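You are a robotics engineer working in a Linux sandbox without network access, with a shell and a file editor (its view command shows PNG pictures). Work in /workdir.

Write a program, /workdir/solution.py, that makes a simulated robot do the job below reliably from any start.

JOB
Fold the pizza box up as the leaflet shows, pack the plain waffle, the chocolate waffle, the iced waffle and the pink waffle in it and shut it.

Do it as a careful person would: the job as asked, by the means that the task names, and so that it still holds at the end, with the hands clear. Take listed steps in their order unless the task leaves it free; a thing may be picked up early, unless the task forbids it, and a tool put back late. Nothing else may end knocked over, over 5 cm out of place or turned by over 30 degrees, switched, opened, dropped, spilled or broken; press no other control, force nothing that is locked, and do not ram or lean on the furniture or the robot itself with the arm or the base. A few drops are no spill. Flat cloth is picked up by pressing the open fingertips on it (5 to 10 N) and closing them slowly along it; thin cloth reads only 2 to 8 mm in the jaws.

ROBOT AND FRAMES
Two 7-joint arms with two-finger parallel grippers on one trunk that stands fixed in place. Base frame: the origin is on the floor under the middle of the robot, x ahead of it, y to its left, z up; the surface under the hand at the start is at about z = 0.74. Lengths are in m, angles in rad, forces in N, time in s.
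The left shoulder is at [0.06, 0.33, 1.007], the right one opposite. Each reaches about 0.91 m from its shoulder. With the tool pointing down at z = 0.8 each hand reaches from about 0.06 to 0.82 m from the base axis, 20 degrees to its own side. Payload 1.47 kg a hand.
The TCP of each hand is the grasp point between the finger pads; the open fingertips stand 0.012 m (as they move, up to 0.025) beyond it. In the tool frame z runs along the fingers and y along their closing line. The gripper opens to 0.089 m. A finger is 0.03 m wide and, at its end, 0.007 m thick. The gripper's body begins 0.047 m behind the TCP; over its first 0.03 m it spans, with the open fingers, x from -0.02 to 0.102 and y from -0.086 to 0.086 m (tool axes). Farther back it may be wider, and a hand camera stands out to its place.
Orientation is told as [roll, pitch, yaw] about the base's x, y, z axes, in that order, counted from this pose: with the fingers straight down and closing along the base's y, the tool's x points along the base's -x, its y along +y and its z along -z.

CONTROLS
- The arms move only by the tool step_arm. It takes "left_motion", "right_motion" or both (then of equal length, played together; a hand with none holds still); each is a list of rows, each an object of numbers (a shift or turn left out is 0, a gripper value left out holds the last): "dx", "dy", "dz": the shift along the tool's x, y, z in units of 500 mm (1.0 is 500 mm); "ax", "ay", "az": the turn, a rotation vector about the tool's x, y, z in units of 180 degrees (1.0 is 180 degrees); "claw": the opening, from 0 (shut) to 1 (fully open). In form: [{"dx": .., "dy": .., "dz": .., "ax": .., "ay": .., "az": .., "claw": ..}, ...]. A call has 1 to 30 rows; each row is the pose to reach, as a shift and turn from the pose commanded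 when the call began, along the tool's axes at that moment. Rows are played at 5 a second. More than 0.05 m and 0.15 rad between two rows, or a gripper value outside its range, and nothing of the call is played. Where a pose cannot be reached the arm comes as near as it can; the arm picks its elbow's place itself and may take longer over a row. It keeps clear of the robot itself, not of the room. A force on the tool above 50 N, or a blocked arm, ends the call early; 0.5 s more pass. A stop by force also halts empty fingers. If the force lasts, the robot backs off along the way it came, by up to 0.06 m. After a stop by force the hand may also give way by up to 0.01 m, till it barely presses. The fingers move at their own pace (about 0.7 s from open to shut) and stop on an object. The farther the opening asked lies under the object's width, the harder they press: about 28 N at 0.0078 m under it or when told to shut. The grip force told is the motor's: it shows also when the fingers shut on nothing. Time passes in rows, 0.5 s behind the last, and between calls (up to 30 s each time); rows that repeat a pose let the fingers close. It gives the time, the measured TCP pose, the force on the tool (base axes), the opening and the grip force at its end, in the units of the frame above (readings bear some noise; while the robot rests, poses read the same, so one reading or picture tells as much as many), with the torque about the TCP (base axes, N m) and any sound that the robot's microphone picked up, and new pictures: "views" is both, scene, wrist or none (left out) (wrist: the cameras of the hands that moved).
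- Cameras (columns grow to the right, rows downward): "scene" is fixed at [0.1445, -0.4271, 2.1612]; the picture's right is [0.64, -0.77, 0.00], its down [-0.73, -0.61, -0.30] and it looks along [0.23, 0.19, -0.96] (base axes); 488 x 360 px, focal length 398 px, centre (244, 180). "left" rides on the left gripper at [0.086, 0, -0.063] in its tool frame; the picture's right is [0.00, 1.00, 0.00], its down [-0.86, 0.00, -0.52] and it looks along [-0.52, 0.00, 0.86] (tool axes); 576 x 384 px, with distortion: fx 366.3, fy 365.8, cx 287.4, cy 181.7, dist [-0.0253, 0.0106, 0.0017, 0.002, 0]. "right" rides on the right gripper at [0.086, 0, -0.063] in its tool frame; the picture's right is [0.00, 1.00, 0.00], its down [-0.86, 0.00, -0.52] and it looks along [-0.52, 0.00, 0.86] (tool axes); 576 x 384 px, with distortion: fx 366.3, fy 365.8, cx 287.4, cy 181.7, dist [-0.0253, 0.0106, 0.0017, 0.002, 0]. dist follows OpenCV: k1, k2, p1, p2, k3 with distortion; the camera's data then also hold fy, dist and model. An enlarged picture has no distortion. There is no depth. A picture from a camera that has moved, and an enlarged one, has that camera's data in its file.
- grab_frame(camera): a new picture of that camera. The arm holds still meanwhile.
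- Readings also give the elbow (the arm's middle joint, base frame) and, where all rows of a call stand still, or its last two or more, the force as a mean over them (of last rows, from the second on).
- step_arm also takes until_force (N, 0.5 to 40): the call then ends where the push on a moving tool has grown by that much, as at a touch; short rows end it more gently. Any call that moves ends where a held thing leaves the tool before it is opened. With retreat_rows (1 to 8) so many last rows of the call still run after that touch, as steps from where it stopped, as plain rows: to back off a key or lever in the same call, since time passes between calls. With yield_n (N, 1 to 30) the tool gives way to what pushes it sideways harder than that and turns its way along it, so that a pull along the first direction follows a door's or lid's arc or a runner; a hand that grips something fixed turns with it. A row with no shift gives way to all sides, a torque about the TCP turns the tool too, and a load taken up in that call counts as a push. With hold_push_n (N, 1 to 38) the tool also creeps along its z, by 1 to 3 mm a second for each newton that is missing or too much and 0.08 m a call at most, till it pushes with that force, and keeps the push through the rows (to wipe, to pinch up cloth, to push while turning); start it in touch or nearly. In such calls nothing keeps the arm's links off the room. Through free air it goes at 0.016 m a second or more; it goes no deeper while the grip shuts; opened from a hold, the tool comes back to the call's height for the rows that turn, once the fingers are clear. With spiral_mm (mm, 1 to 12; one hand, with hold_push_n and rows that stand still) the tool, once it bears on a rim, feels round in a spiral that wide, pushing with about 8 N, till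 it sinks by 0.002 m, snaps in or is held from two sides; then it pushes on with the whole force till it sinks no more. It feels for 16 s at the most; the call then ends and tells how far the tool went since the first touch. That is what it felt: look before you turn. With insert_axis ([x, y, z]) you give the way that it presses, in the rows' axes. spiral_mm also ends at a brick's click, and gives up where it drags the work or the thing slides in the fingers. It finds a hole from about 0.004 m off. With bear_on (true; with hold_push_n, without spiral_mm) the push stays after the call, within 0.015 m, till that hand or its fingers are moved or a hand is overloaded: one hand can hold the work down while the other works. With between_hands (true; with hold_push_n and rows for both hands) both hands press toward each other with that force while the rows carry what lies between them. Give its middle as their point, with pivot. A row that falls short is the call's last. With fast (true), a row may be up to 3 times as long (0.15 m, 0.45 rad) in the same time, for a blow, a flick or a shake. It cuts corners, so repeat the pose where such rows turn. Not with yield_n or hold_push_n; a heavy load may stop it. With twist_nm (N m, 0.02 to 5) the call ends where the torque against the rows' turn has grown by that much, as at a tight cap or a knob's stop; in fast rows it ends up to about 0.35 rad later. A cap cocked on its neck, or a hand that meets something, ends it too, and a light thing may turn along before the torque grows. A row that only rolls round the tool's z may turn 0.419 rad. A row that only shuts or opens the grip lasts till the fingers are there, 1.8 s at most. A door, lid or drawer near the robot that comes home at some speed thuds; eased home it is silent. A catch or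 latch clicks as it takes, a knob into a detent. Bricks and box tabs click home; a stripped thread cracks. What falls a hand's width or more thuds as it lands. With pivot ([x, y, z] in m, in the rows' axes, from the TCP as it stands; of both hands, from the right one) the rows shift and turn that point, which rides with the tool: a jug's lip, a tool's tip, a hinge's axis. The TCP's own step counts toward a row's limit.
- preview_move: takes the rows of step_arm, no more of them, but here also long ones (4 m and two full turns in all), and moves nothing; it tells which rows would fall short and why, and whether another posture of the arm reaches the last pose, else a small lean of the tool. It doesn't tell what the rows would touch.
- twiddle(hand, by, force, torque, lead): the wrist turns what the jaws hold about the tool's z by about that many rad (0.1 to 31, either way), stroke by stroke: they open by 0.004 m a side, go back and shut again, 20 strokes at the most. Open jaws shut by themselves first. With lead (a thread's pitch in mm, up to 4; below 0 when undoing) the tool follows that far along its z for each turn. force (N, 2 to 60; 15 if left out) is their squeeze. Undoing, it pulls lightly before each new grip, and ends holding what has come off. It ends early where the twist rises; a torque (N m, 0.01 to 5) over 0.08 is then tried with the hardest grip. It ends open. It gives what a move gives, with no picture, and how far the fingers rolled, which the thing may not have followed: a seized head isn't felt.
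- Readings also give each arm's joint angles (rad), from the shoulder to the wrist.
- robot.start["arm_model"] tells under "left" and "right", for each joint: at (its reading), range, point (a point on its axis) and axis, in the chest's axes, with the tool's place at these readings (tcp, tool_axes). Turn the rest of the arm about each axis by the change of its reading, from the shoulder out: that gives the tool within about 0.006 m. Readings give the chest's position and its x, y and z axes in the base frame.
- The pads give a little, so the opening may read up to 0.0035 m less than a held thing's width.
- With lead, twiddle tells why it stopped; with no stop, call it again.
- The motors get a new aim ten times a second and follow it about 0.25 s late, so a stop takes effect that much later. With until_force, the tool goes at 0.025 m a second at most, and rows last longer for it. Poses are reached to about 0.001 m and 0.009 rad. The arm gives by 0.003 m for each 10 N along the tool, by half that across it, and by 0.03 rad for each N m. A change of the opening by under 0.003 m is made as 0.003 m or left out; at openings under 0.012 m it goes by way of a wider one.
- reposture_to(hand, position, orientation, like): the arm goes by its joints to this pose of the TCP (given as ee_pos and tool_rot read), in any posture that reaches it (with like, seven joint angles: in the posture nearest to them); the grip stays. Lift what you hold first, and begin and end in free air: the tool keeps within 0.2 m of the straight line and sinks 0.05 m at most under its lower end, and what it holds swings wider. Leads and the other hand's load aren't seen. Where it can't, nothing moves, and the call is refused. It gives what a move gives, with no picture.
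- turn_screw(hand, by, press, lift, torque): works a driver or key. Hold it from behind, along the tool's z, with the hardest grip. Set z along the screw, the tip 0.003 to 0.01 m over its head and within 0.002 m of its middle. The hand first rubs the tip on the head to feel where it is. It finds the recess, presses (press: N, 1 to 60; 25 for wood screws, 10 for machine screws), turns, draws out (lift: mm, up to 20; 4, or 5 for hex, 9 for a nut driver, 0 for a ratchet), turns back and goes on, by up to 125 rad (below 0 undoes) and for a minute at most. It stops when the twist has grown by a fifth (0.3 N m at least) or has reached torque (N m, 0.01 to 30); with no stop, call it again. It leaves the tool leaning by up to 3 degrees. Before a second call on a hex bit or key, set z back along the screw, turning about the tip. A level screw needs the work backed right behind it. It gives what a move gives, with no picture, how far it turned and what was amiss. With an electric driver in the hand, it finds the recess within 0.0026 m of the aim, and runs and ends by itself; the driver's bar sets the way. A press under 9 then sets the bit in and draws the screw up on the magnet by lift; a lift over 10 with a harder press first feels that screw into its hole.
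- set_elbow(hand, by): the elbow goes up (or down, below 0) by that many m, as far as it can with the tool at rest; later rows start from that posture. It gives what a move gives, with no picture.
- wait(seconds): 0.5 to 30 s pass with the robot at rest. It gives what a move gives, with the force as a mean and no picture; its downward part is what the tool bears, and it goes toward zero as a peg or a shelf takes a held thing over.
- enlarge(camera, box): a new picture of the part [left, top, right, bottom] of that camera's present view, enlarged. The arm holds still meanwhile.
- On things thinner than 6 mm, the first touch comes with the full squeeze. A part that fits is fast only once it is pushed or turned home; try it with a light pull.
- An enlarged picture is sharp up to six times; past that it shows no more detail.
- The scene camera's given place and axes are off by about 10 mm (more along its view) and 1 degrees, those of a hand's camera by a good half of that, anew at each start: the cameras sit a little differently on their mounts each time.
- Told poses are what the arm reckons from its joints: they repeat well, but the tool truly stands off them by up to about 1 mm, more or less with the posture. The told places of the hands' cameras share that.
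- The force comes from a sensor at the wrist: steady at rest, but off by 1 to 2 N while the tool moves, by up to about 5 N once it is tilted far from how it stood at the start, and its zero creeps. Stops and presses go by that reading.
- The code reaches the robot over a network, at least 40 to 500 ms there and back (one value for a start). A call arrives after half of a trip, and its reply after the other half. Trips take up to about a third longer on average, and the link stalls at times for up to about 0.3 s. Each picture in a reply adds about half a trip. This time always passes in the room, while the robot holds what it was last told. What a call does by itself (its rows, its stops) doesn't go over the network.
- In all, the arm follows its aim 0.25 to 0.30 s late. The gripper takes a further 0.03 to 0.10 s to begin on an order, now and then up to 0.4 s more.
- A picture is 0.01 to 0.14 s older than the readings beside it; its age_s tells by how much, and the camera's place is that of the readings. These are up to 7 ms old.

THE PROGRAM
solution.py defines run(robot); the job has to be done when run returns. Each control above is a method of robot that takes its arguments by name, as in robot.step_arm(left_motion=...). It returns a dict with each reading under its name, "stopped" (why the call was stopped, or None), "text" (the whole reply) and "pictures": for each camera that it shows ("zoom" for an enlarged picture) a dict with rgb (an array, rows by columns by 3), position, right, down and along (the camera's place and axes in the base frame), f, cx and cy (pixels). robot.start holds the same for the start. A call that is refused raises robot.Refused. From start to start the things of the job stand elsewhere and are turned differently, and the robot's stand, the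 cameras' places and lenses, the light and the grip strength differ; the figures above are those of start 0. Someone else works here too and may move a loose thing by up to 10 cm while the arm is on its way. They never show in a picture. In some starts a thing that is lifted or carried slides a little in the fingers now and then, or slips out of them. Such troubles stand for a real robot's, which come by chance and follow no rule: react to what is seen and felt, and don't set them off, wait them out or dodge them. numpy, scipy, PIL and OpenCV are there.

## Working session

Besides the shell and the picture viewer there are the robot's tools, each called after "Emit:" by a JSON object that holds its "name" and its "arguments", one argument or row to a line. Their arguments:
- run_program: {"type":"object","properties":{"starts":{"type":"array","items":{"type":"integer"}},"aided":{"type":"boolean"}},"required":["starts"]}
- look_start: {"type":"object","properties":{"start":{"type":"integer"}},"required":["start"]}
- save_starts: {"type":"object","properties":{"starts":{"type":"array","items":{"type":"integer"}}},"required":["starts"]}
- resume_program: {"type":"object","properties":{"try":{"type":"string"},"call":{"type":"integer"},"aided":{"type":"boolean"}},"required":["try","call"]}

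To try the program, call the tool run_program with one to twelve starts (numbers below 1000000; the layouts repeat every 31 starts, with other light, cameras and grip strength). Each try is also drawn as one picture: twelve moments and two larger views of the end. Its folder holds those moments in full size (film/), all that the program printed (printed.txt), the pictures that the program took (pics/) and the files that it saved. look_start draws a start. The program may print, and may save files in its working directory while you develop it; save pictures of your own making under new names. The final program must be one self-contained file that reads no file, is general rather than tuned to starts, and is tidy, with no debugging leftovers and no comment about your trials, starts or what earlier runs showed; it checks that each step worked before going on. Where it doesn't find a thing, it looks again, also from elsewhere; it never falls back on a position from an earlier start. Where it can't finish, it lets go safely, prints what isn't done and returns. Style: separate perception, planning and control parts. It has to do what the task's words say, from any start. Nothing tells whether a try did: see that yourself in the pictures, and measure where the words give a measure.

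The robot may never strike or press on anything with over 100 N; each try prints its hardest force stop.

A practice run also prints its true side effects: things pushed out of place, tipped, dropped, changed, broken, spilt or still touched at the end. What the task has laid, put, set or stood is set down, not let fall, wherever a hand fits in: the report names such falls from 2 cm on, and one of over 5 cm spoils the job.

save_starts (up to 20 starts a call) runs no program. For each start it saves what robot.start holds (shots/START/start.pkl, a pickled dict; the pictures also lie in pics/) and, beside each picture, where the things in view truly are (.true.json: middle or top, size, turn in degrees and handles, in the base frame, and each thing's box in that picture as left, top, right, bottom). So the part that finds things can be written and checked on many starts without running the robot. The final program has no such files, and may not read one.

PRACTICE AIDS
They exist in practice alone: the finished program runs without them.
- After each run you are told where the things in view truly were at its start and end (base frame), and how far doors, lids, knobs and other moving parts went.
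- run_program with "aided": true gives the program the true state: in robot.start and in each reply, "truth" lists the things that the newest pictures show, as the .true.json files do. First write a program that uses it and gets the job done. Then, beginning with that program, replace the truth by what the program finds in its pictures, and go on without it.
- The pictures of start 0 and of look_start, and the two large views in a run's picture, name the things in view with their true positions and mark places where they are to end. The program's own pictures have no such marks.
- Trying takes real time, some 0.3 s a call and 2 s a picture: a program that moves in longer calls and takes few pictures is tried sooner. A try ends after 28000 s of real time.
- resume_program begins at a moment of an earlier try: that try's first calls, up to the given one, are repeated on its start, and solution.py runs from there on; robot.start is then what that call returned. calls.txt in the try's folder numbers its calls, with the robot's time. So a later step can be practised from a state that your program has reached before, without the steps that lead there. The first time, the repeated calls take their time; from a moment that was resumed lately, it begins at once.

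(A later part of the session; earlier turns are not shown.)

```bash
cd /workdir && ls -la . src tmp dev && cat mk.sh last.sh && cat src/a_geometry.py src/b_model.py
```

```text
.:
total 68
drwxr-xr-x 10 agent agent  4096 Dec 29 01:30 .
drwxr-xr-x 22 root  root   4096 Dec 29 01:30 ..
drwxr-xr-x  2 agent agent  4096 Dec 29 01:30 __pycache__
-rwxr-xr-x  1 agent agent   104 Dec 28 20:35 b.sh
drwxr-xr-x  2 agent agent  4096 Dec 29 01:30 dev
-rwxr-xr-x  1 agent agent   142 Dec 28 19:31 last.sh
-rwxr-xr-x  1 agent agent    83 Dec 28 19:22 mk.sh
drwxr-xr-x  2 agent agent  4096 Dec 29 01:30 pics
drwxr-xr-x 66 agent agent  4096 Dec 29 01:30 runs
drwxr-xr-x 33 agent agent  4096 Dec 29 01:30 shots
-rw-r--r--  1 agent agent 15566 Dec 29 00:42 solution.py
drwxr-xr-x  2 agent agent  4096 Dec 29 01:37 src
drwxr-xr-x  3 agent agent  4096 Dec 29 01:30 start0
drwxr-xr-x  2 agent agent  4096 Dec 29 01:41 tmp

dev:
total 92
drwxr-xr-x  2 agent agent  4096 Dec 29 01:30 .
drwxr-xr-x 10 agent agent  4096 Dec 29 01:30 ..
-rw-r--r--  1 agent agent  5994 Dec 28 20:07 base.py
-rw-r--r--  1 agent agent  3369 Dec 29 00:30 ctl.py
-rw-r--r--  1 agent agent  1358 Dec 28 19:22 e1.py
-rw-r--r--  1 agent agent  1185 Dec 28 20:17 e10.py
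-rw-r--r--  1 agent agent  1245 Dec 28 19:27 e2.py
-rw-r--r--  1 agent agent  1583 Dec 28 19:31 e3.py
-rw-r--r--  1 agent agent  1498 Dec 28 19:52 e4.py
-rw-r--r--  1 agent agent  2330 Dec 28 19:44 e5.py
-rw-r--r--  1 agent agent  2570 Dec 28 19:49 e6.py
-rw-r--r--  1 agent agent  2075 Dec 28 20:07 e7.py
-rw-r--r--  1 agent agent  1000 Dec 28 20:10 e8.py
-rw-r--r--  1 agent agent  2106 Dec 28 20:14 e9.py
-rw-r--r--  1 agent agent  2625 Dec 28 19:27 kin.py
-rw-r--r--  1 agent agent  1143 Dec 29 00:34 main.py
-rw-r--r--  1 agent agent 18187 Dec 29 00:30 steps.py
-rw-r--r--  1 agent agent   139 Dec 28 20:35 tail.py

src:
total 68
drwxr-xr-x  2 agent agent  4096 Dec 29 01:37 .
drwxr-xr-x 10 agent agent  4096 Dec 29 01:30 ..
-rw-r--r--  1 agent agent  4295 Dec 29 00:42 a_geometry.py
-rw-r--r--  1 agent agent  3957 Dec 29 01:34 b_model.py
-rw-r--r--  1 agent agent 12212 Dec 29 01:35 c_perception.py
-rw-r--r--  1 agent agent 15991 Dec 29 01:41 d_planning.py
-rw-r--r--  1 agent agent  9030 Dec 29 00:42 e_control.py
-rw-r--r--  1 agent agent  1889 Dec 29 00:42 t_survey.py
-rw-r--r--  1 agent agent   352 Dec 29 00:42 x_debug.py

tmp:
total 44100
drwxr-xr-x  2 agent agent     4096 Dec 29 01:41 .
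drwxr-xr-x 10 agent agent     4096 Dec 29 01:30 ..
-rw-r--r--  1 agent agent   119546 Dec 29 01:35 a.png
-rw-r--r--  1 agent agent  2337615 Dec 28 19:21 b.png
-rw-r--r--  1 agent agent     1367 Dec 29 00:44 col.py
-rw-r--r--  1 agent agent      185 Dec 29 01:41 col2.py
-rw-r--r--  1 agent agent      669 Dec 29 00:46 f1.py
-rw-r--r--  1 agent agent     1663 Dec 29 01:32 f2.py
-rw-r--r--  1 agent agent     1331 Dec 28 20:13 fitc.py
-rw-r--r--  1 agent agent     1115 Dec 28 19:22 geo.py
-rw-r--r--  1 agent agent     1040 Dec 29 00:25 hand.py
-rw-r--r--  1 agent agent      773 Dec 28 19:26 k1.py
-rw-r--r--  1 agent agent     1732 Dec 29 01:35 lay.py
-rw-r--r--  1 agent agent 32917141 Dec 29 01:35 layouts.pkl
-rw-r--r--  1 agent agent      634 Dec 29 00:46 lib.py
-rw-r--r--  1 agent agent      488 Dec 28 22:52 line.py
-rw-r--r--  1 agent agent  3839443 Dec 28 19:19 m0.png
-rw-r--r--  1 agent agent  3762599 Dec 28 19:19 m1.png
-rw-r--r--  1 agent agent  2094278 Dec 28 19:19 m2.png
-rw-r--r--  1 agent agent      948 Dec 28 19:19 mont.py
-rw-r--r--  1 agent agent        0 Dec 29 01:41 o1.txt
-rw-r--r--  1 agent agent      875 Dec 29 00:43 o2.py
-rw-r--r--  1 agent agent     1100 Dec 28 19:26 ortho.py
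-rw-r--r--  1 agent agent     3504 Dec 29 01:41 plan1.py
-rw-r--r--  1 agent agent      608 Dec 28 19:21 tile.py
#!/bin/bash
cd /workdir; cat "$@" > solution.py; python3 -m py_compile solution.py
#!/bin/bash
cd /workdir; R=$(ls -d runs/* | tail -1); echo $R $(date +%T); cut -c1-${1:-300} $R/log.txt; tail -5 $R/printed.txt | cut -c1-300
"""Folds the pizza box as its leaflet shows, packs the four waffles in it and shuts it.

Lengths are in mm and angles in degrees, except where the robot itself is addressed.
The box's frame lies on the table under the middle of its base: v points to the front wall,
u across it (away from the robot). The parts: geometry, perception, planning, control, job.
"""
import itertools
from dataclasses import dataclass, field, replace

import cv2
import numpy as np
from scipy import ndimage
from scipy.optimize import least_squares
from scipy.spatial.transform import Rotation

# ======================================================================== geometry

U, V, UP = np.eye(3)
ZERO = np.zeros(3)
TABLE_Z = 740.0
HANDS = ("left", "right")
OTHER = {"left": "right", "right": "left"}
SIDE = {"left": 1, "right": -1}
FULL_GAP = 88.8
FINGERS_DOWN = np.diag([-1.0, 1.0, -1.0])


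class Trouble(Exception):
    """A step did not go as it should."""


def vec(*values):
    return np.array(values, float)


def unit(vector):
    return np.asarray(vector, float) / np.linalg.norm(vector)


def heading(angle):
    """The plane unit vector at that angle."""
    return vec(np.cos(np.radians(angle)), np.sin(np.radians(angle)))


def angle_of(vector):
    return np.degrees(np.arctan2(vector[1], vector[0]))


def wrap(angle, period=360.0):
    return (angle + period / 2) % period - period / 2


def turn_by(rotation_vector):
    return Rotation.from_rotvec(rotation_vector, degrees=True).as_matrix()


def turn_of(matrix):
    return Rotation.from_matrix(matrix).as_rotvec(degrees=True)


def tool_axes(along, camera_side):
    """Axes of a tool whose fingers point `along` and whose camera stands out to `camera_side`."""
    z = unit(along)
    x = unit(camera_side - z * (camera_side @ z))
    return np.column_stack([x, np.cross(z, x), z])


def leaning(lean, toward, camera_side):
    """Axes of a downward tool whose body leans by `lean` to the level direction `toward`."""
    return tool_axes(-UP - np.tan(np.radians(lean)) * toward, camera_side)


def fingertip(gap):
    """How far the fingertips stand beyond the tool's centre point at that opening."""
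    return np.sqrt(55.0 ** 2 - (gap / 2 - 9.0) ** 2) - 29.3


@dataclass(frozen=True)
class Way:
    """A hand's aim: the tool's point `tip` (tool axes) is at `point` and bears `force` (N) there."""
    point: np.ndarray
    axes: np.ndarray
    tip: np.ndarray = field(default_factory=ZERO.copy)
    gap: float = 0.0
    force: np.ndarray = field(default_factory=ZERO.copy)

    @property
    def tcp(self):
        return self.point - self.axes @ self.tip

    def but(self, **changes):
        return replace(self, **changes)

    def shifted(self, shift):
        return self.but(point=self.point + shift)

    def lifted(self, height):
        return self.but(point=self.point + UP * height, force=ZERO)

    def about(self, tip):
        return self.but(point=self.point + self.axes @ (tip - self.tip), tip=tip)

    def toward(self, goal, share):
        here = self.about(goal.tip)
        return Way(here.point + (goal.point - here.point) * share,
                   here.axes @ turn_by(turn_of(here.axes.T @ goal.axes) * share), goal.tip,
                   here.gap + (goal.gap - here.gap) * share, here.force + (goal.force - here.force) * share)


@dataclass(frozen=True)
class Frame:
    """A place and a turn on the table."""
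    x: float
    y: float
    turn: float

    @property
    def origin(self):
        return vec(self.x, self.y, TABLE_Z)

    @property
    def axes(self):
        cos, sin = heading(self.turn)
        return np.array([[cos, -sin, 0], [sin, cos, 0], [0, 0, 1]])

    def outer(self, points):
        return points @ self.axes.T + self.origin

    def inner(self, points):
        return (points - self.origin) @ self.axes

    def carry(self, way):
        """The same way, told in the robot's frame."""
        return way.but(point=self.outer(way.point), axes=self.axes @ way.axes, force=self.axes @ way.force)

    def nudged(self, x, y, turn):
        return Frame(self.x + x, self.y + y, self.turn + turn)

    def apart(self, other):
        """The distance and the angle between two frames."""
        return np.hypot(self.x - other.x, self.y - other.y), abs(wrap(self.turn - other.turn))


# The blank, as it lies flat: creases and cut edges.
CARD = 3.0
HALF_WIDTH, HALF_LENGTH, WALL = 101.5, 106.6, 48.2
EAR_CREASE = 103.0
WALL_TOP, INNER_WALL = 6.7, 44.6
LID_HALF_WIDTH, LID_LENGTH, WING = 97.2, 202.8, 39.7
INNER_CREASE = HALF_LENGTH + WALL + WALL_TOP
LID_CREASE = -HALF_LENGTH - WALL
FLAP_CREASE = LID_CREASE - LID_LENGTH


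@dataclass(frozen=True)
class Panel:
    """A piece of the blank: what it hangs on, a point of that crease, the way out from it, its outline."""
    parent: str
    crease: tuple
    outward: np.ndarray
    outline: list


def _panels():
    def mirrored(half):
        return half + [(-u, v) for u, v in reversed(half)]

    def strip(half_width, start, end):
        return mirrored([(half_width, start), (half_width, end)])

    inner_end = INNER_CREASE + INNER_WALL
    panels = {
        "base": Panel("", (0, 0), V, strip(HALF_WIDTH, -HALF_LENGTH, HALF_LENGTH)),
        "front wall": Panel("base", (0, HALF_LENGTH), V, strip(HALF_WIDTH, HALF_LENGTH, HALF_LENGTH + WALL)),
        "wall top": Panel("front wall", (0, HALF_LENGTH + WALL), V, strip(99, HALF_LENGTH + WALL, INNER_CREASE)),
        "inner wall": Panel("wall top", (0, INNER_CREASE), V, mirrored(
            [(99, INNER_CREASE), (96, inner_end), (73, inner_end), (70, inner_end + 3), (41, inner_end + 3), (38, inner_end)])),
        "back wall": Panel("base", (0, -HALF_LENGTH), -V, strip(HALF_WIDTH, LID_CREASE, -HALF_LENGTH)),
        "lid": Panel("back wall", (0, LID_CREASE), -V, strip(LID_HALF_WIDTH, FLAP_CREASE, LID_CREASE)),
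        "flap": Panel("lid", (0, FLAP_CREASE), -V, mirrored([(92, FLAP_CREASE), (80, FLAP_CREASE - 39)])),
    }
    rim = HALF_WIDTH + WALL
    for name, s in (("far", 1), ("near", -1)):
        def sided(outline):
            return [(s * u, v) for u, v in outline]

        panels[name + " side"] = Panel("base", (s * HALF_WIDTH, 0), s * U, sided(
            [(HALF_WIDTH, -EAR_CREASE), (rim, -EAR_CREASE), (rim, EAR_CREASE), (HALF_WIDTH, EAR_CREASE)]))
        for end, t, tip in ((" front ear", 1, 161.6), (" back ear", -1, 159.0)):
            panels[name + end] = Panel(name + " side", (0, t * EAR_CREASE), t * V, sided(
                [(103, t * EAR_CREASE), (148, t * EAR_CREASE), (148, t * (tip - 20)), (138, t * tip), (103, t * tip)]))
        panels[name + " wing"] = Panel("lid", (s * LID_HALF_WIDTH, 0), s * U, sided(
            [(LID_HALF_WIDTH, -160), (109, -164.5), (119.5, -175.5), (LID_HALF_WIDTH + WING, -205.5),
             (LID_HALF_WIDTH + WING, -335), (LID_HALF_WIDTH, -350.8)]))
    return panels


PANELS = _panels()


def placements(folds):
    """Each panel's turn and shift from its flat place, for the given crease angles."""
    placed = {"": (np.eye(3), ZERO)}
    for name, panel in PANELS.items():
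        turn, shift = placed[panel.parent]
        if folds.get(name):
            pivot = vec(*panel.crease, CARD / 2)
            own = turn_by(np.cross(panel.outward, UP) * folds[name])
            turn, shift = turn @ own, turn @ (pivot - own @ pivot) + shift
        placed[name] = turn, shift
    return placed


def at_height(outline, height):
    return np.column_stack([np.asarray(outline, float), np.full(len(outline), float(height))])


def faces(folds):
    """Both faces of every panel, as polygons in the box's frame."""
    placed = placements(folds)
    return [at_height(panel.outline, z) @ placed[name][0].T + placed[name][1] for name, panel in PANELS.items() for z in (0, CARD)]


def along_outline(outline, spacing):
    """Points along a polygon, clear of its corners, and the direction at each."""
    points, directions = [], []
    for start, end in zip(np.array(outline, float), np.roll(outline, -1, axis=0)):
        count = int(np.linalg.norm(end - start) // spacing)
        points += [start + (end - start) * (k + 0.5) / count for k in range(count)]
        directions += [unit(end - start)] * count
    return np.array(points), np.array(directions)
```

```bash
cd /workdir && cat src/c_perception.py src/e_control.py src/x_debug.py src/t_survey.py
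```

```text
# ====================================================================== perception

class View:
    """A picture and its camera. `mounts` holds each camera's mounting error: a shift and a turn in its own axes."""

    def __init__(self, camera, picture, mounts):
        self.camera, self.mounts = camera, mounts
        self.rgb = np.asarray(picture["rgb"], np.float32)
        self.told_place = np.array(picture["position"]) * 1000
        self.told_axes = Rotation.from_matrix(np.column_stack([picture[key] for key in ("right", "down", "along")])).as_matrix()
        self.focal = vec(picture["f"], picture.get("fy", picture["f"]))
        self.centre = vec(picture["cx"], picture["cy"]) - 0.5
        self.lens = picture.get("dist", np.zeros(5))
        red, green, blue = np.moveaxis(cv2.GaussianBlur(self.rgb, (0, 0), 0.8) + 1, 2, 0)
        self.wood = (green < 0.62 * red) & (green > 0.25 * red) & (blue > 0.55 * green) & (blue < green) & (red > 40)
        self.card = (green > 0.63 * red) & (green < 0.93 * red) & (blue > 0.42 * green) & (blue < 0.76 * green) & (red > 55)
        self.dark = np.maximum(red, green) < 55

    @property
    def place(self):
        return self.told_place + self.told_axes @ self.mounts[self.camera][:3]

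    def project(self, points, mount=None):
        """The pixels of points in the robot's frame; far outside the picture for those out of sight."""
        mount = self.mounts[self.camera] if mount is None else mount
        seen = ((points - self.told_place) @ self.told_axes - mount[:3]) @ turn_by(mount[3:])
        depth = np.maximum(seen[..., 2], 1.0)
        x, y = np.clip(seen[..., 0] / depth, -3, 3), np.clip(seen[..., 1] / depth, -3, 3)
        k1, k2, p1, p2, k3 = self.lens
        square = np.minimum(x * x + y * y, 1.5)
        radial = 1 + square * (k1 + square * (k2 + square * k3))
        bent = np.stack([x * radial + 2 * p1 * x * y + p2 * (square + 2 * x * x),
                         y * radial + 2 * p2 * x * y + p1 * (square + 2 * y * y)], axis=-1)
        return bent * self.focal + self.centre

    def inside(self, pixels, margin=0):
        size = vec(*self.rgb.shape[1::-1])
        return np.all((pixels >= margin) & (pixels <= size - 1 - margin), axis=-1)

    @staticmethod
    def sample(image, pixels):
        """The image's values at an array of pixels (rows, columns, 2); zero outside."""
        return cv2.remap(image.astype(np.float32), pixels.astype(np.float32), None, cv2.INTER_LINEAR)

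    def silhouette(self, polygons):
        mask = np.zeros(self.rgb.shape[:2], np.uint8)
        for polygon in polygons:
            cv2.fillPoly(mask, [np.round(self.project(polygon) * 16).astype(np.int32)], 1, shift=4)
        return mask

    def cardness(self):
        """A mix of the colours that is zero on the wood and on grey, and grows with the share of card."""
        wood = np.median(self.rgb[self.wood], axis=0) if self.wood.sum() > 200 else vec(1, 0.49, 0.37)
        weights = np.cross(wood, np.ones(3))
        return self.rgb @ (weights / weights[1]).astype(np.float32)


@dataclass(frozen=True)
class Grid:
    """Square cells on a level plane: rows along x, columns along y."""
    x: float
    y: float
    rows: int
    columns: int
    cell: float

    @classmethod
    def around(cls, point, reach, cell):
        count = int(2 * reach / cell) + 1
        return cls(point[0] - reach, point[1] - reach, count, count, cell)

    def points(self, height=0.0):
        rows, columns = np.mgrid[:self.rows, :self.columns]
        return np.dstack([self.x + rows * self.cell, self.y + columns * self.cell, np.full(rows.shape, TABLE_Z + height)])

    def index(self, points):
        return (points[..., :2] - (self.x, self.y)) / self.cell

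    def lookup(self, image, points):
        rows, columns = np.moveaxis(np.round(self.index(points)).astype(int), -1, 0)
        return image[np.clip(rows, 0, self.rows - 1), np.clip(columns, 0, self.columns - 1)]

    def mask(self, polygons):
        mask = np.zeros((self.rows, self.columns), np.uint8)
        for polygon in polygons:
            cv2.fillPoly(mask, [np.round(self.index(polygon)[:, ::-1] * 16).astype(np.int32)], 1, shift=4)
        return mask


TABLE_GRID = Grid(100.0, -950.0, 276, 426, 4.0)


def best_match(grid, evidence, pattern, reach, turns):
    """The frame in which `pattern(grid, frame)` agrees best with the evidence, and the share that agrees."""
    stamp_grid = Grid.around(ZERO, round(reach / grid.cell) * grid.cell, grid.cell)
    best = (-np.inf, None)
    for turn in turns:
        stamp = pattern(stamp_grid, Frame(0, 0, turn)).astype(np.float32)
        score = cv2.filter2D(evidence.astype(np.float32), -1, stamp, borderType=cv2.BORDER_CONSTANT) / stamp.clip(0).sum()
        row, column = np.unravel_index(np.argmax(score), score.shape)
        if score[row, column] > best[0]:
            best = (score[row, column], Frame(grid.x + row * grid.cell, grid.y + column * grid.cell, turn))
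    return best[1], best[0]


def search_box(views, folds, turns):
    """Roughly where the box is, from the patch that it covers on the table."""
    evidence = np.zeros((TABLE_GRID.rows, TABLE_GRID.columns), np.float32)
    for view in views:
        pixels = view.project(TABLE_GRID.points())
        evidence += view.sample(view.card, pixels) - view.sample(view.wood, pixels)
    polygons = faces(folds)

    def pattern(grid, frame):
        mask = grid.mask([frame.outer(polygon) for polygon in polygons])
        return 1.7 * mask - 0.7 * ndimage.binary_dilation(mask, iterations=10)

    return best_match(TABLE_GRID, np.clip(evidence, -1, 1), pattern, 460, turns)


class Rim:
    """Points of the box's outline in one view, and where the picture shows them."""
    SAMPLES = {name: along_outline(panel.outline, 5.0) for name, panel in PANELS.items()}

    def __init__(self, view, frame, folds, search):
        self.view = view
        placed = placements(folds)
        mask = view.silhouette([frame.outer(polygon) for polygon in faces(folds)])
        found = [self._outer_points(name, frame, placed[name], mask, side) for name in PANELS for side in (1, -1)]
        self.names, self.flat, pixels, self.normals = (np.concatenate(part) for part in zip(*found))
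        self.expected = self.names
        shift, clear = self._edges(pixels, search) if len(pixels) else (np.zeros(0), np.zeros(0, bool))
        self.targets = (pixels + self.normals * shift[:, None])[clear]
        self.names, self.flat, self.normals = self.names[clear], self.flat[clear], self.normals[clear]

    def _outer_points(self, name, frame, placement, mask, side):
        def shown(flat):
            return self.view.project(frame.outer(flat @ placement[0].T + placement[1]))

        points, directions = self.SAMPLES[name]
        under, over = at_height(points, 0), at_height(points, CARD)
        tangents = shown(at_height(points + directions, CARD)) - shown(over)
        normals = side * tangents[:, ::-1] * (1, -1) / (np.linalg.norm(tangents, axis=1, keepdims=True) + 1e-9)
        flat = np.where((((shown(over) - shown(under)) * normals).sum(axis=1) > 0)[:, None], over, under)
        pixels = shown(flat)
        covered = self.view.sample(mask, pixels[:, None] + normals[:, None] * vec(-3, 1.8, 5)[:, None])
        keep = (covered[:, 0] > 0.9) & (covered[:, 1] < 0.4) & (covered[:, 2] < 0.1) & self.view.inside(pixels, 8)
        return np.full(keep.sum(), name, object), flat[keep], pixels[keep], normals[keep]

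    def _edges(self, pixels, search):
        """How far along each normal the card ends, and whether that edge is clear to see."""
        view, gap = self.view, 6
        offsets = np.arange(-search - gap / 2, search + gap / 2 + 0.1, 0.5)
        path = pixels[:, None] + self.normals[:, None] * offsets[:, None]
        level = view.sample(view.cardness(), path)
        card = view.sample(view.card, path)
        backdrop = view.sample(~view.card & ~view.dark, path)
        inner, outer = level[:, :-2 * gap], level[:, 2 * gap:]
        clear = (card[:, :-2 * gap] > 0.5) & (backdrop[:, 2 * gap:] > 0.5) & (inner > 1.8 * outer)
        slope = level[:, gap - 2:-gap - 2] - level[:, gap + 2:2 - gap]
        best = np.argmax(slope * clear * (1 - 0.3 * np.abs(offsets[gap:-gap]) / search), axis=1)
        rows = np.arange(len(pixels))
        window = level[rows[:, None], best[:, None] + np.arange(2 * gap + 1)]
        share = np.clip((window - window[:, -1:]) / np.maximum(window[:, :1] - window[:, -1:], 1e-3), 0, 1)
        return offsets[best] + 0.5 * (share.sum(axis=1) - 0.5), clear[rows, best]

    def misses(self, frame, placed, mount):
        points = np.empty_like(self.flat)
        for name in set(self.names):
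            own = self.names == name
            points[own] = self.flat[own] @ placed[name][0].T + placed[name][1]
        return ((self.view.project(frame.outer(points), mount) - self.targets) * self.normals).sum(axis=1)


@dataclass(frozen=True)
class Sighting:
    """Where the box stands, how it is folded, and how well that fits the pictures."""
    frame: Frame
    folds: dict
    agreement: float
    doubt: float


def fit_box(views, frame, folds, loose=(), cameras=(), searches=(14, 7, 3, 2)):
    """Fits the box's outline to the views: its frame, the `loose` creases and the mounts of `cameras`."""
    mounts, expected = views[0].mounts, dict(folds)
    spread = np.r_[50, 50, 10, np.full(len(loose), 8.0), np.tile(vec(6, 6, 8, 0.7, 0.7, 0.7), len(cameras))]
    prior = np.r_[frame.x, frame.y, frame.turn, [expected.get(name, 0.0) for name in loose], np.zeros(6 * len(cameras))]
    values = np.r_[prior[:3 + len(loose)], np.ravel([mounts[camera] for camera in cameras])]

    def unpack(values):
        own = dict(zip(cameras, values[3 + len(loose):].reshape(-1, 6)))
        return Frame(*values[:3]), {**expected, **dict(zip(loose, values[3:]))}, {**mounts, **own}

    def misses(values):
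        frame, folds, trial = unpack(values)
        placed = placements(folds)
        return np.concatenate([rim.misses(frame, placed, trial[rim.view.camera]) for rim in rims])

    for search in searches:
        frame, folds, _ = unpack(values)
        rims = [Rim(view, frame, folds, search) for view in views]
        for _ in range(4):
            miss = misses(values)
            slopes = np.column_stack([(misses(values + step) - miss) * 1e3 for step in np.diag(spread * 1e-3)])
            weights = 0.25 / (1 + (miss / (0.25 * search)) ** 2) ** 2
            normal = slopes.T @ (slopes * weights[:, None]) + np.eye(len(values))
            values = values - spread * np.linalg.solve(normal, slopes.T @ (weights * miss) + (values - prior) / spread)
        mounts.update(unpack(values)[2])
    doubt = np.sqrt(np.diag(np.linalg.inv(normal))[:3]) * spread[:3] * (1, 1, 3.0)
    agreement = (np.abs(misses(values)) < 1.2).sum() / max(1, sum(len(rim.expected) for rim in rims))
    return Sighting(*unpack(values)[:2], agreement, doubt.max())


class Room:
    """The table and what stands on it, as signed distances on TABLE_GRID."""
    BOARD_TOP = 30.0
    STAND_LEAN = 0.3

    def __init__(self, views, box):
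        grid = TABLE_GRID
        wood, other = np.zeros((2, grid.rows, grid.columns), bool)
        for view in views:
            pixels = view.project(grid.points())
            wood |= ndimage.binary_opening(view.sample(view.wood, pixels) > 0.5, iterations=2)
            other |= view.sample(~view.wood, pixels) > 0.5
        blank = grid.mask([box.frame.outer(polygon) for polygon in faces(box.folds)]) > 0
        parts, _ = ndimage.label(wood | blank)
        wood &= parts == grid.lookup(parts, box.frame.origin)
        cells = grid.points()[wood][:, :2].astype(np.float32)
        table = grid.mask([cv2.convexHull(cells)[:, 0]]) > 0
        things = ndimage.binary_opening(table & other & ~wood & ~ndimage.binary_dilation(blank, iterations=2), iterations=3)
        self.right_end = float(cells[:, 1].min())
        self.within_table = -self._distance(table)
        self.things = things

    @staticmethod
    def _distance(mask):
        return (ndimage.distance_transform_edt(~mask) - ndimage.distance_transform_edt(mask)) * TABLE_GRID.cell


# ========================================================================= control

class Chain:
    """One arm's kinematics (m, rad), for working out how far it gives under a load."""
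    JOINT_GIVE = vec(1.0, 0.86, 1.09, 1.29, 1.7, 1.2, 1.2) * 1e-3

    def __init__(self, start, hand):
        model = start["arm_model"][hand]
        chest, origin = np.array(start["chest axes"]).T, np.array(start["chest position"])
        self.zero = np.array(model["at"])
        self.lowest, self.highest = np.array(model["range"]).T
        self.points = np.array(model["point"]) @ chest.T + origin
        self.joint_axes = np.array([unit(axis) for axis in model["axis"]]) @ chest.T
        self.tcp = chest @ model["tcp"] + origin
        self.axes = Rotation.from_matrix(chest @ np.array(model["tool_axes"]).T).as_matrix()

    def forward(self, joints):
        """The tool's place and axes, and the Jacobian."""
        turns = Rotation.from_rotvec(self.joint_axes * (joints - self.zero)[:, None]).as_matrix()
        turn, shift = np.eye(3), ZERO
        points, axes = np.empty((7, 3)), np.empty((7, 3))
        for i in range(7):
            points[i], axes[i] = turn @ self.points[i] + shift, turn @ self.joint_axes[i]
            turn = turn @ turns[i]
            shift = points[i] - turn @ self.points[i]
        tcp = turn @ self.tcp + shift
        return tcp, turn @ self.axes, np.vstack([np.cross(axes, tcp - points).T, axes.T])

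    def inverse(self, way, joints, rounds):
        """Joint angles near `joints` that reach the way, and the error that is left."""
        weights = vec(1, 1, 1, 0.3, 0.3, 0.3)
        for _ in range(rounds):
            tcp, axes, jacobian = self.forward(joints)
            error = weights * np.r_[way.tcp / 1000 - tcp, np.radians(turn_of(way.axes @ axes.T))]
            jacobian = jacobian * weights[:, None]
            change = jacobian.T @ np.linalg.solve(jacobian @ jacobian.T + 1e-4 * np.eye(6), error)
            size = np.abs(change).max()
            joints = np.clip(joints + change * min(1, 0.3 / (size + 1e-9)), self.lowest + 0.02, self.highest - 0.02)
            if size < 1e-4:
                break
        return joints, np.linalg.norm(error)

    def easy_posture(self, way):
        """A posture for the way with the elbow up and the wrist far from its stops."""
        seeds = [vec(first, 0.2, third, 1.4, 0, 1.2, last) for last in (-2, 0, 2) for first, third in ((0.5, 0), (0, 0.6))]
        found = [self.inverse(way, seed, 60) for seed in seeds]
        return min(found, key=lambda f: 1000 * f[1] + 0.3 * (abs(f[0][2]) + abs(f[0][4])) + 3 * max(0, abs(f[0][6]) - 2.5))[0]

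    def aim(self, way, joints):
        """What to command so that the tool, bearing the way's force, ends up on the way."""
        if not way.force.any():
            return way.tcp, way.axes
        jacobian = self.forward(self.inverse(way, joints, 6)[0])[2]
        torque = np.cross(way.axes @ way.tip / 1000, way.force)
        give = jacobian @ (self.JOINT_GIVE * (jacobian.T @ np.r_[way.force, torque]))
        along = way.axes[:, 2]
        shift = give[:3] + 2e-4 * way.force + 1e-4 * along * (along @ way.force)
        return way.tcp - 1000 * shift, turn_by(-np.degrees(give[3:] + 0.029 * torque)) @ way.axes


class Arms:
    """Drives both hands along ways given in the robot's frame."""
    ROWS_A_CALL = 30
    TURN_A_ROW = 7.8

    def __init__(self, robot):
        self.robot = robot
        self.reading = robot.start
        self.heard = ""
        self.chain = {hand: Chain(robot.start, hand) for hand in HANDS}
        self.way = {hand: self.measured(hand) for hand in HANDS}
        self.sent = {hand: (way.tcp, way.axes) for hand, way in self.way.items()}

    def measured(self, hand):
        axes = Rotation.from_euler("xyz", self.reading[hand + "_tool_rot"]).as_matrix() @ FINGERS_DOWN
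        gap = float(np.clip(self.reading[hand + "_opening"] * 1000, 0, FULL_GAP))
        return Way(np.array(self.reading[hand + "_ee_pos"]) * 1000, axes, gap=gap)

    def force(self, hand):
        return np.array(self.reading.get(hand + "_mean force", self.reading[hand + "_ft_force"]))

    def joints(self, hand):
        return np.array(self.reading[hand + "_joint angles"])

    def picture(self, camera):
        return self.robot.grab_frame(camera=camera)["pictures"][camera]

    def wait(self, seconds):
        self.reading = self.robot.wait(seconds=seconds)

    def jump(self, hand, way):
        """Goes by the joints, through free air, into an easy posture."""
        orientation = Rotation.from_matrix(way.axes @ FINGERS_DOWN).as_euler("xyz")
        self.reading = self.robot.reposture_to(hand=hand, position=(way.tcp / 1000).tolist(), orientation=orientation.tolist(),
                                               like=self.chain[hand].easy_posture(way).tolist())
        if self.reading["stopped"]:
            self._resume_from_here(hand)
            raise Trouble(f"the {hand} arm was stopped on its way")
        self.way[hand] = way.but(gap=self.way[hand].gap)
        self.sent[hand] = way.tcp, way.axes

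    def move(self, ways, step=45.0, push=6.0, rest=0, until_force=None):
        """Leads each hand through its list of ways, in rows of at most `step` mm and `push` N.

        With `until_force` it ends at a touch, and tells whether there was one.
        """
        rows = {hand: [] for hand in ways}
        for i in range(max(map(len, ways.values()))):
            legs = {hand: (self.way[hand], route[min(i, len(route) - 1)]) for hand, route in ways.items()}
            count = max(self._row_count(here, goal, step, push) for here, goal in legs.values())
            for hand, (here, goal) in legs.items():
                for k in range(count):
                    way = here.toward(goal, (k + 1) / count)
                    rows[hand].append((*self.chain[hand].aim(way, self.joints(hand)), way.gap))
                self.way[hand] = goal
        rows = {hand: poses + poses[-1:] * rest for hand, poses in rows.items()}
        self.heard = ""
        while any(rows.values()):
            rows = self._play(rows, until_force)
            if rows is None:
                return True
        return False

    def _row_count(self, here, goal, step, push):
        return int(np.ceil(max(np.linalg.norm(goal.tcp - here.tcp) / step, np.linalg.norm(goal.point - here.about(goal.tip).point) / step,
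                               np.linalg.norm(turn_of(here.axes.T @ goal.axes)) / self.TURN_A_ROW,
                               np.linalg.norm(goal.force - here.force) / push, 0.5) - 1e-6))

    def _play(self, rows, until_force):
        """Plays one call's worth of rows; gives those that are left, or None after a wanted touch."""
        now = {hand: poses[:self.ROWS_A_CALL] for hand, poses in rows.items()}
        arguments = {hand + "_motion": [self._row(hand, *pose) for pose in poses] for hand, poses in now.items()}
        if until_force:
            arguments["until_force"] = until_force
        try:
            self.reading = self.robot.step_arm(**arguments)
        except self.robot.Refused as refusal:
            for hand in rows:
                self.way[hand] = Way(*self.sent[hand], gap=self.way[hand].gap)
            raise Trouble(f"a move was refused: {refusal}") from refusal
        text, stopped = self.reading["text"], self.reading["stopped"]
        self.heard += " ".join(line for line in text.splitlines() if line.startswith("heard"))
        if not stopped and "out of reach" not in text:
            self.sent.update({hand: poses[-1][:2] for hand, poses in now.items()})
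            return {hand: poses[self.ROWS_A_CALL:] for hand, poses in rows.items()}
        if stopped and "left the tool" in text:
            return self._rest_of(rows)
        for hand in rows:
            self._resume_from_here(hand)
        if stopped and until_force:
            return None
        raise Trouble(f"a move fell short: {stopped or 'out of reach'}")

    def _row(self, hand, tcp, axes, gap):
        start, start_axes = self.sent[hand]
        values = np.r_[start_axes.T @ (tcp - start) / 500, turn_of(start_axes.T @ axes) / 180, np.clip(gap / FULL_GAP, 0, 1)]
        return dict(zip(("dx", "dy", "dz", "ax", "ay", "az", "claw"), values.tolist()))

    def _rest_of(self, rows):
        """The rows that a call had not yet played when something slid off a finger."""
        reached = 0
        for hand, poses in rows.items():
            here = self.measured(hand)
            self.sent[hand] = here.tcp, here.axes
            misses = [np.linalg.norm(tcp - here.tcp) + 3 * np.linalg.norm(turn_of(axes.T @ here.axes))
                      for tcp, axes, _ in poses[:self.ROWS_A_CALL]]
            reached = max(reached, int(np.argmin(misses)))
        return {hand: poses[reached:] for hand, poses in rows.items()}

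    def _resume_from_here(self, hand):
        here = self.measured(hand)
        self.way[hand] = here.but(gap=self.way[hand].gap)
        self.sent[hand] = here.tcp, here.axes


import pickle as _pickle
_log = open('log.txt', 'w'); _print = print
def log(*a):
    _print(*a, file=_log); _log.flush()
np.set_printoptions(precision=1, suppress=True, linewidth=200)
def true_frame(r):
    b = [t for t in r['truth'] if t['name'] == 'pizza box'][0]
    return Frame(b['centre'][0] * 1000, b['centre'][1] * 1000, wrap(b['yaw'] - 180))
EYE = vec(86, 0, -63); EYE_AXES = np.array([[0, 1, 0], [-0.856, 0, -0.517], [-0.517, 0, 0.856]]).T
def viewing(eye, target, top, gap=0.0):
    along = unit(target - eye); down = unit(-top + along * (top @ along))
    axes = np.column_stack([np.cross(down, along), down, along]) @ EYE_AXES.T
    return Way(eye, turn_by(turn_of(axes)), EYE, gap)
def run(robot):
    arms = Arms(robot); shots = []
    def shot(tag, cam):
        r = robot.grab_frame(camera=cam); shots.append((tag, cam, r['pictures'][cam], r.get('truth'), arms.measured(cam).__dict__ if cam != 'scene' else None)); return r
    try:
        P = {'left': 170, 'right': -340}
        for h in ('right', 'left'): arms.jump(h, viewing(vec(480, P[h], TABLE_Z + 520), vec(400, P[h], TABLE_Z), U))
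        arms.move({h: [arms.way[h].but(gap=0)] for h in HANDS}, rest=2)
        for h in HANDS: r = shot('near', h)
        arms.move({h: [viewing(vec(540, P[h], TABLE_Z + 520), vec(720, P[h], TABLE_Z), U)] for h in HANDS}, rest=1)
        for h in HANDS: shot('far', h)
        box = true_frame(r)
        park = {h: viewing(vec(330, SIDE[h] * 620, TABLE_Z + 420), vec(330, SIDE[h] * 620, TABLE_Z), unit(vec(1, SIDE[h], 0))) for h in HANDS}
        arms.move({h: [park[h]] for h in HANDS}, rest=1); shot('flat', 'scene')
        for h in HANDS:
            c = box.outer(vec(0, -40, 0)); sh = vec(60, 330 * SIDE[h], TABLE_Z); d = unit(c - sh)
            back = max(0, np.linalg.norm(c - sh) - 640)
            for a, hgt, b in ((-60, 380, 0), (0, 330, 100), (60, 400, 0)):
                arms.move({h: [viewing(c - d * (b + back) + UP * hgt, c, turn_by(UP * a) @ d)]}, rest=1); shot('cal', h)
            arms.move({h: [park[h]]})
    except Exception as e:
        import traceback; log(traceback.format_exc()[-600:], arms.reading['text'][-500:])
    log(arms.reading['time_s'])
    _pickle.dump(shots, open('shots.pkl', 'wb'))
```

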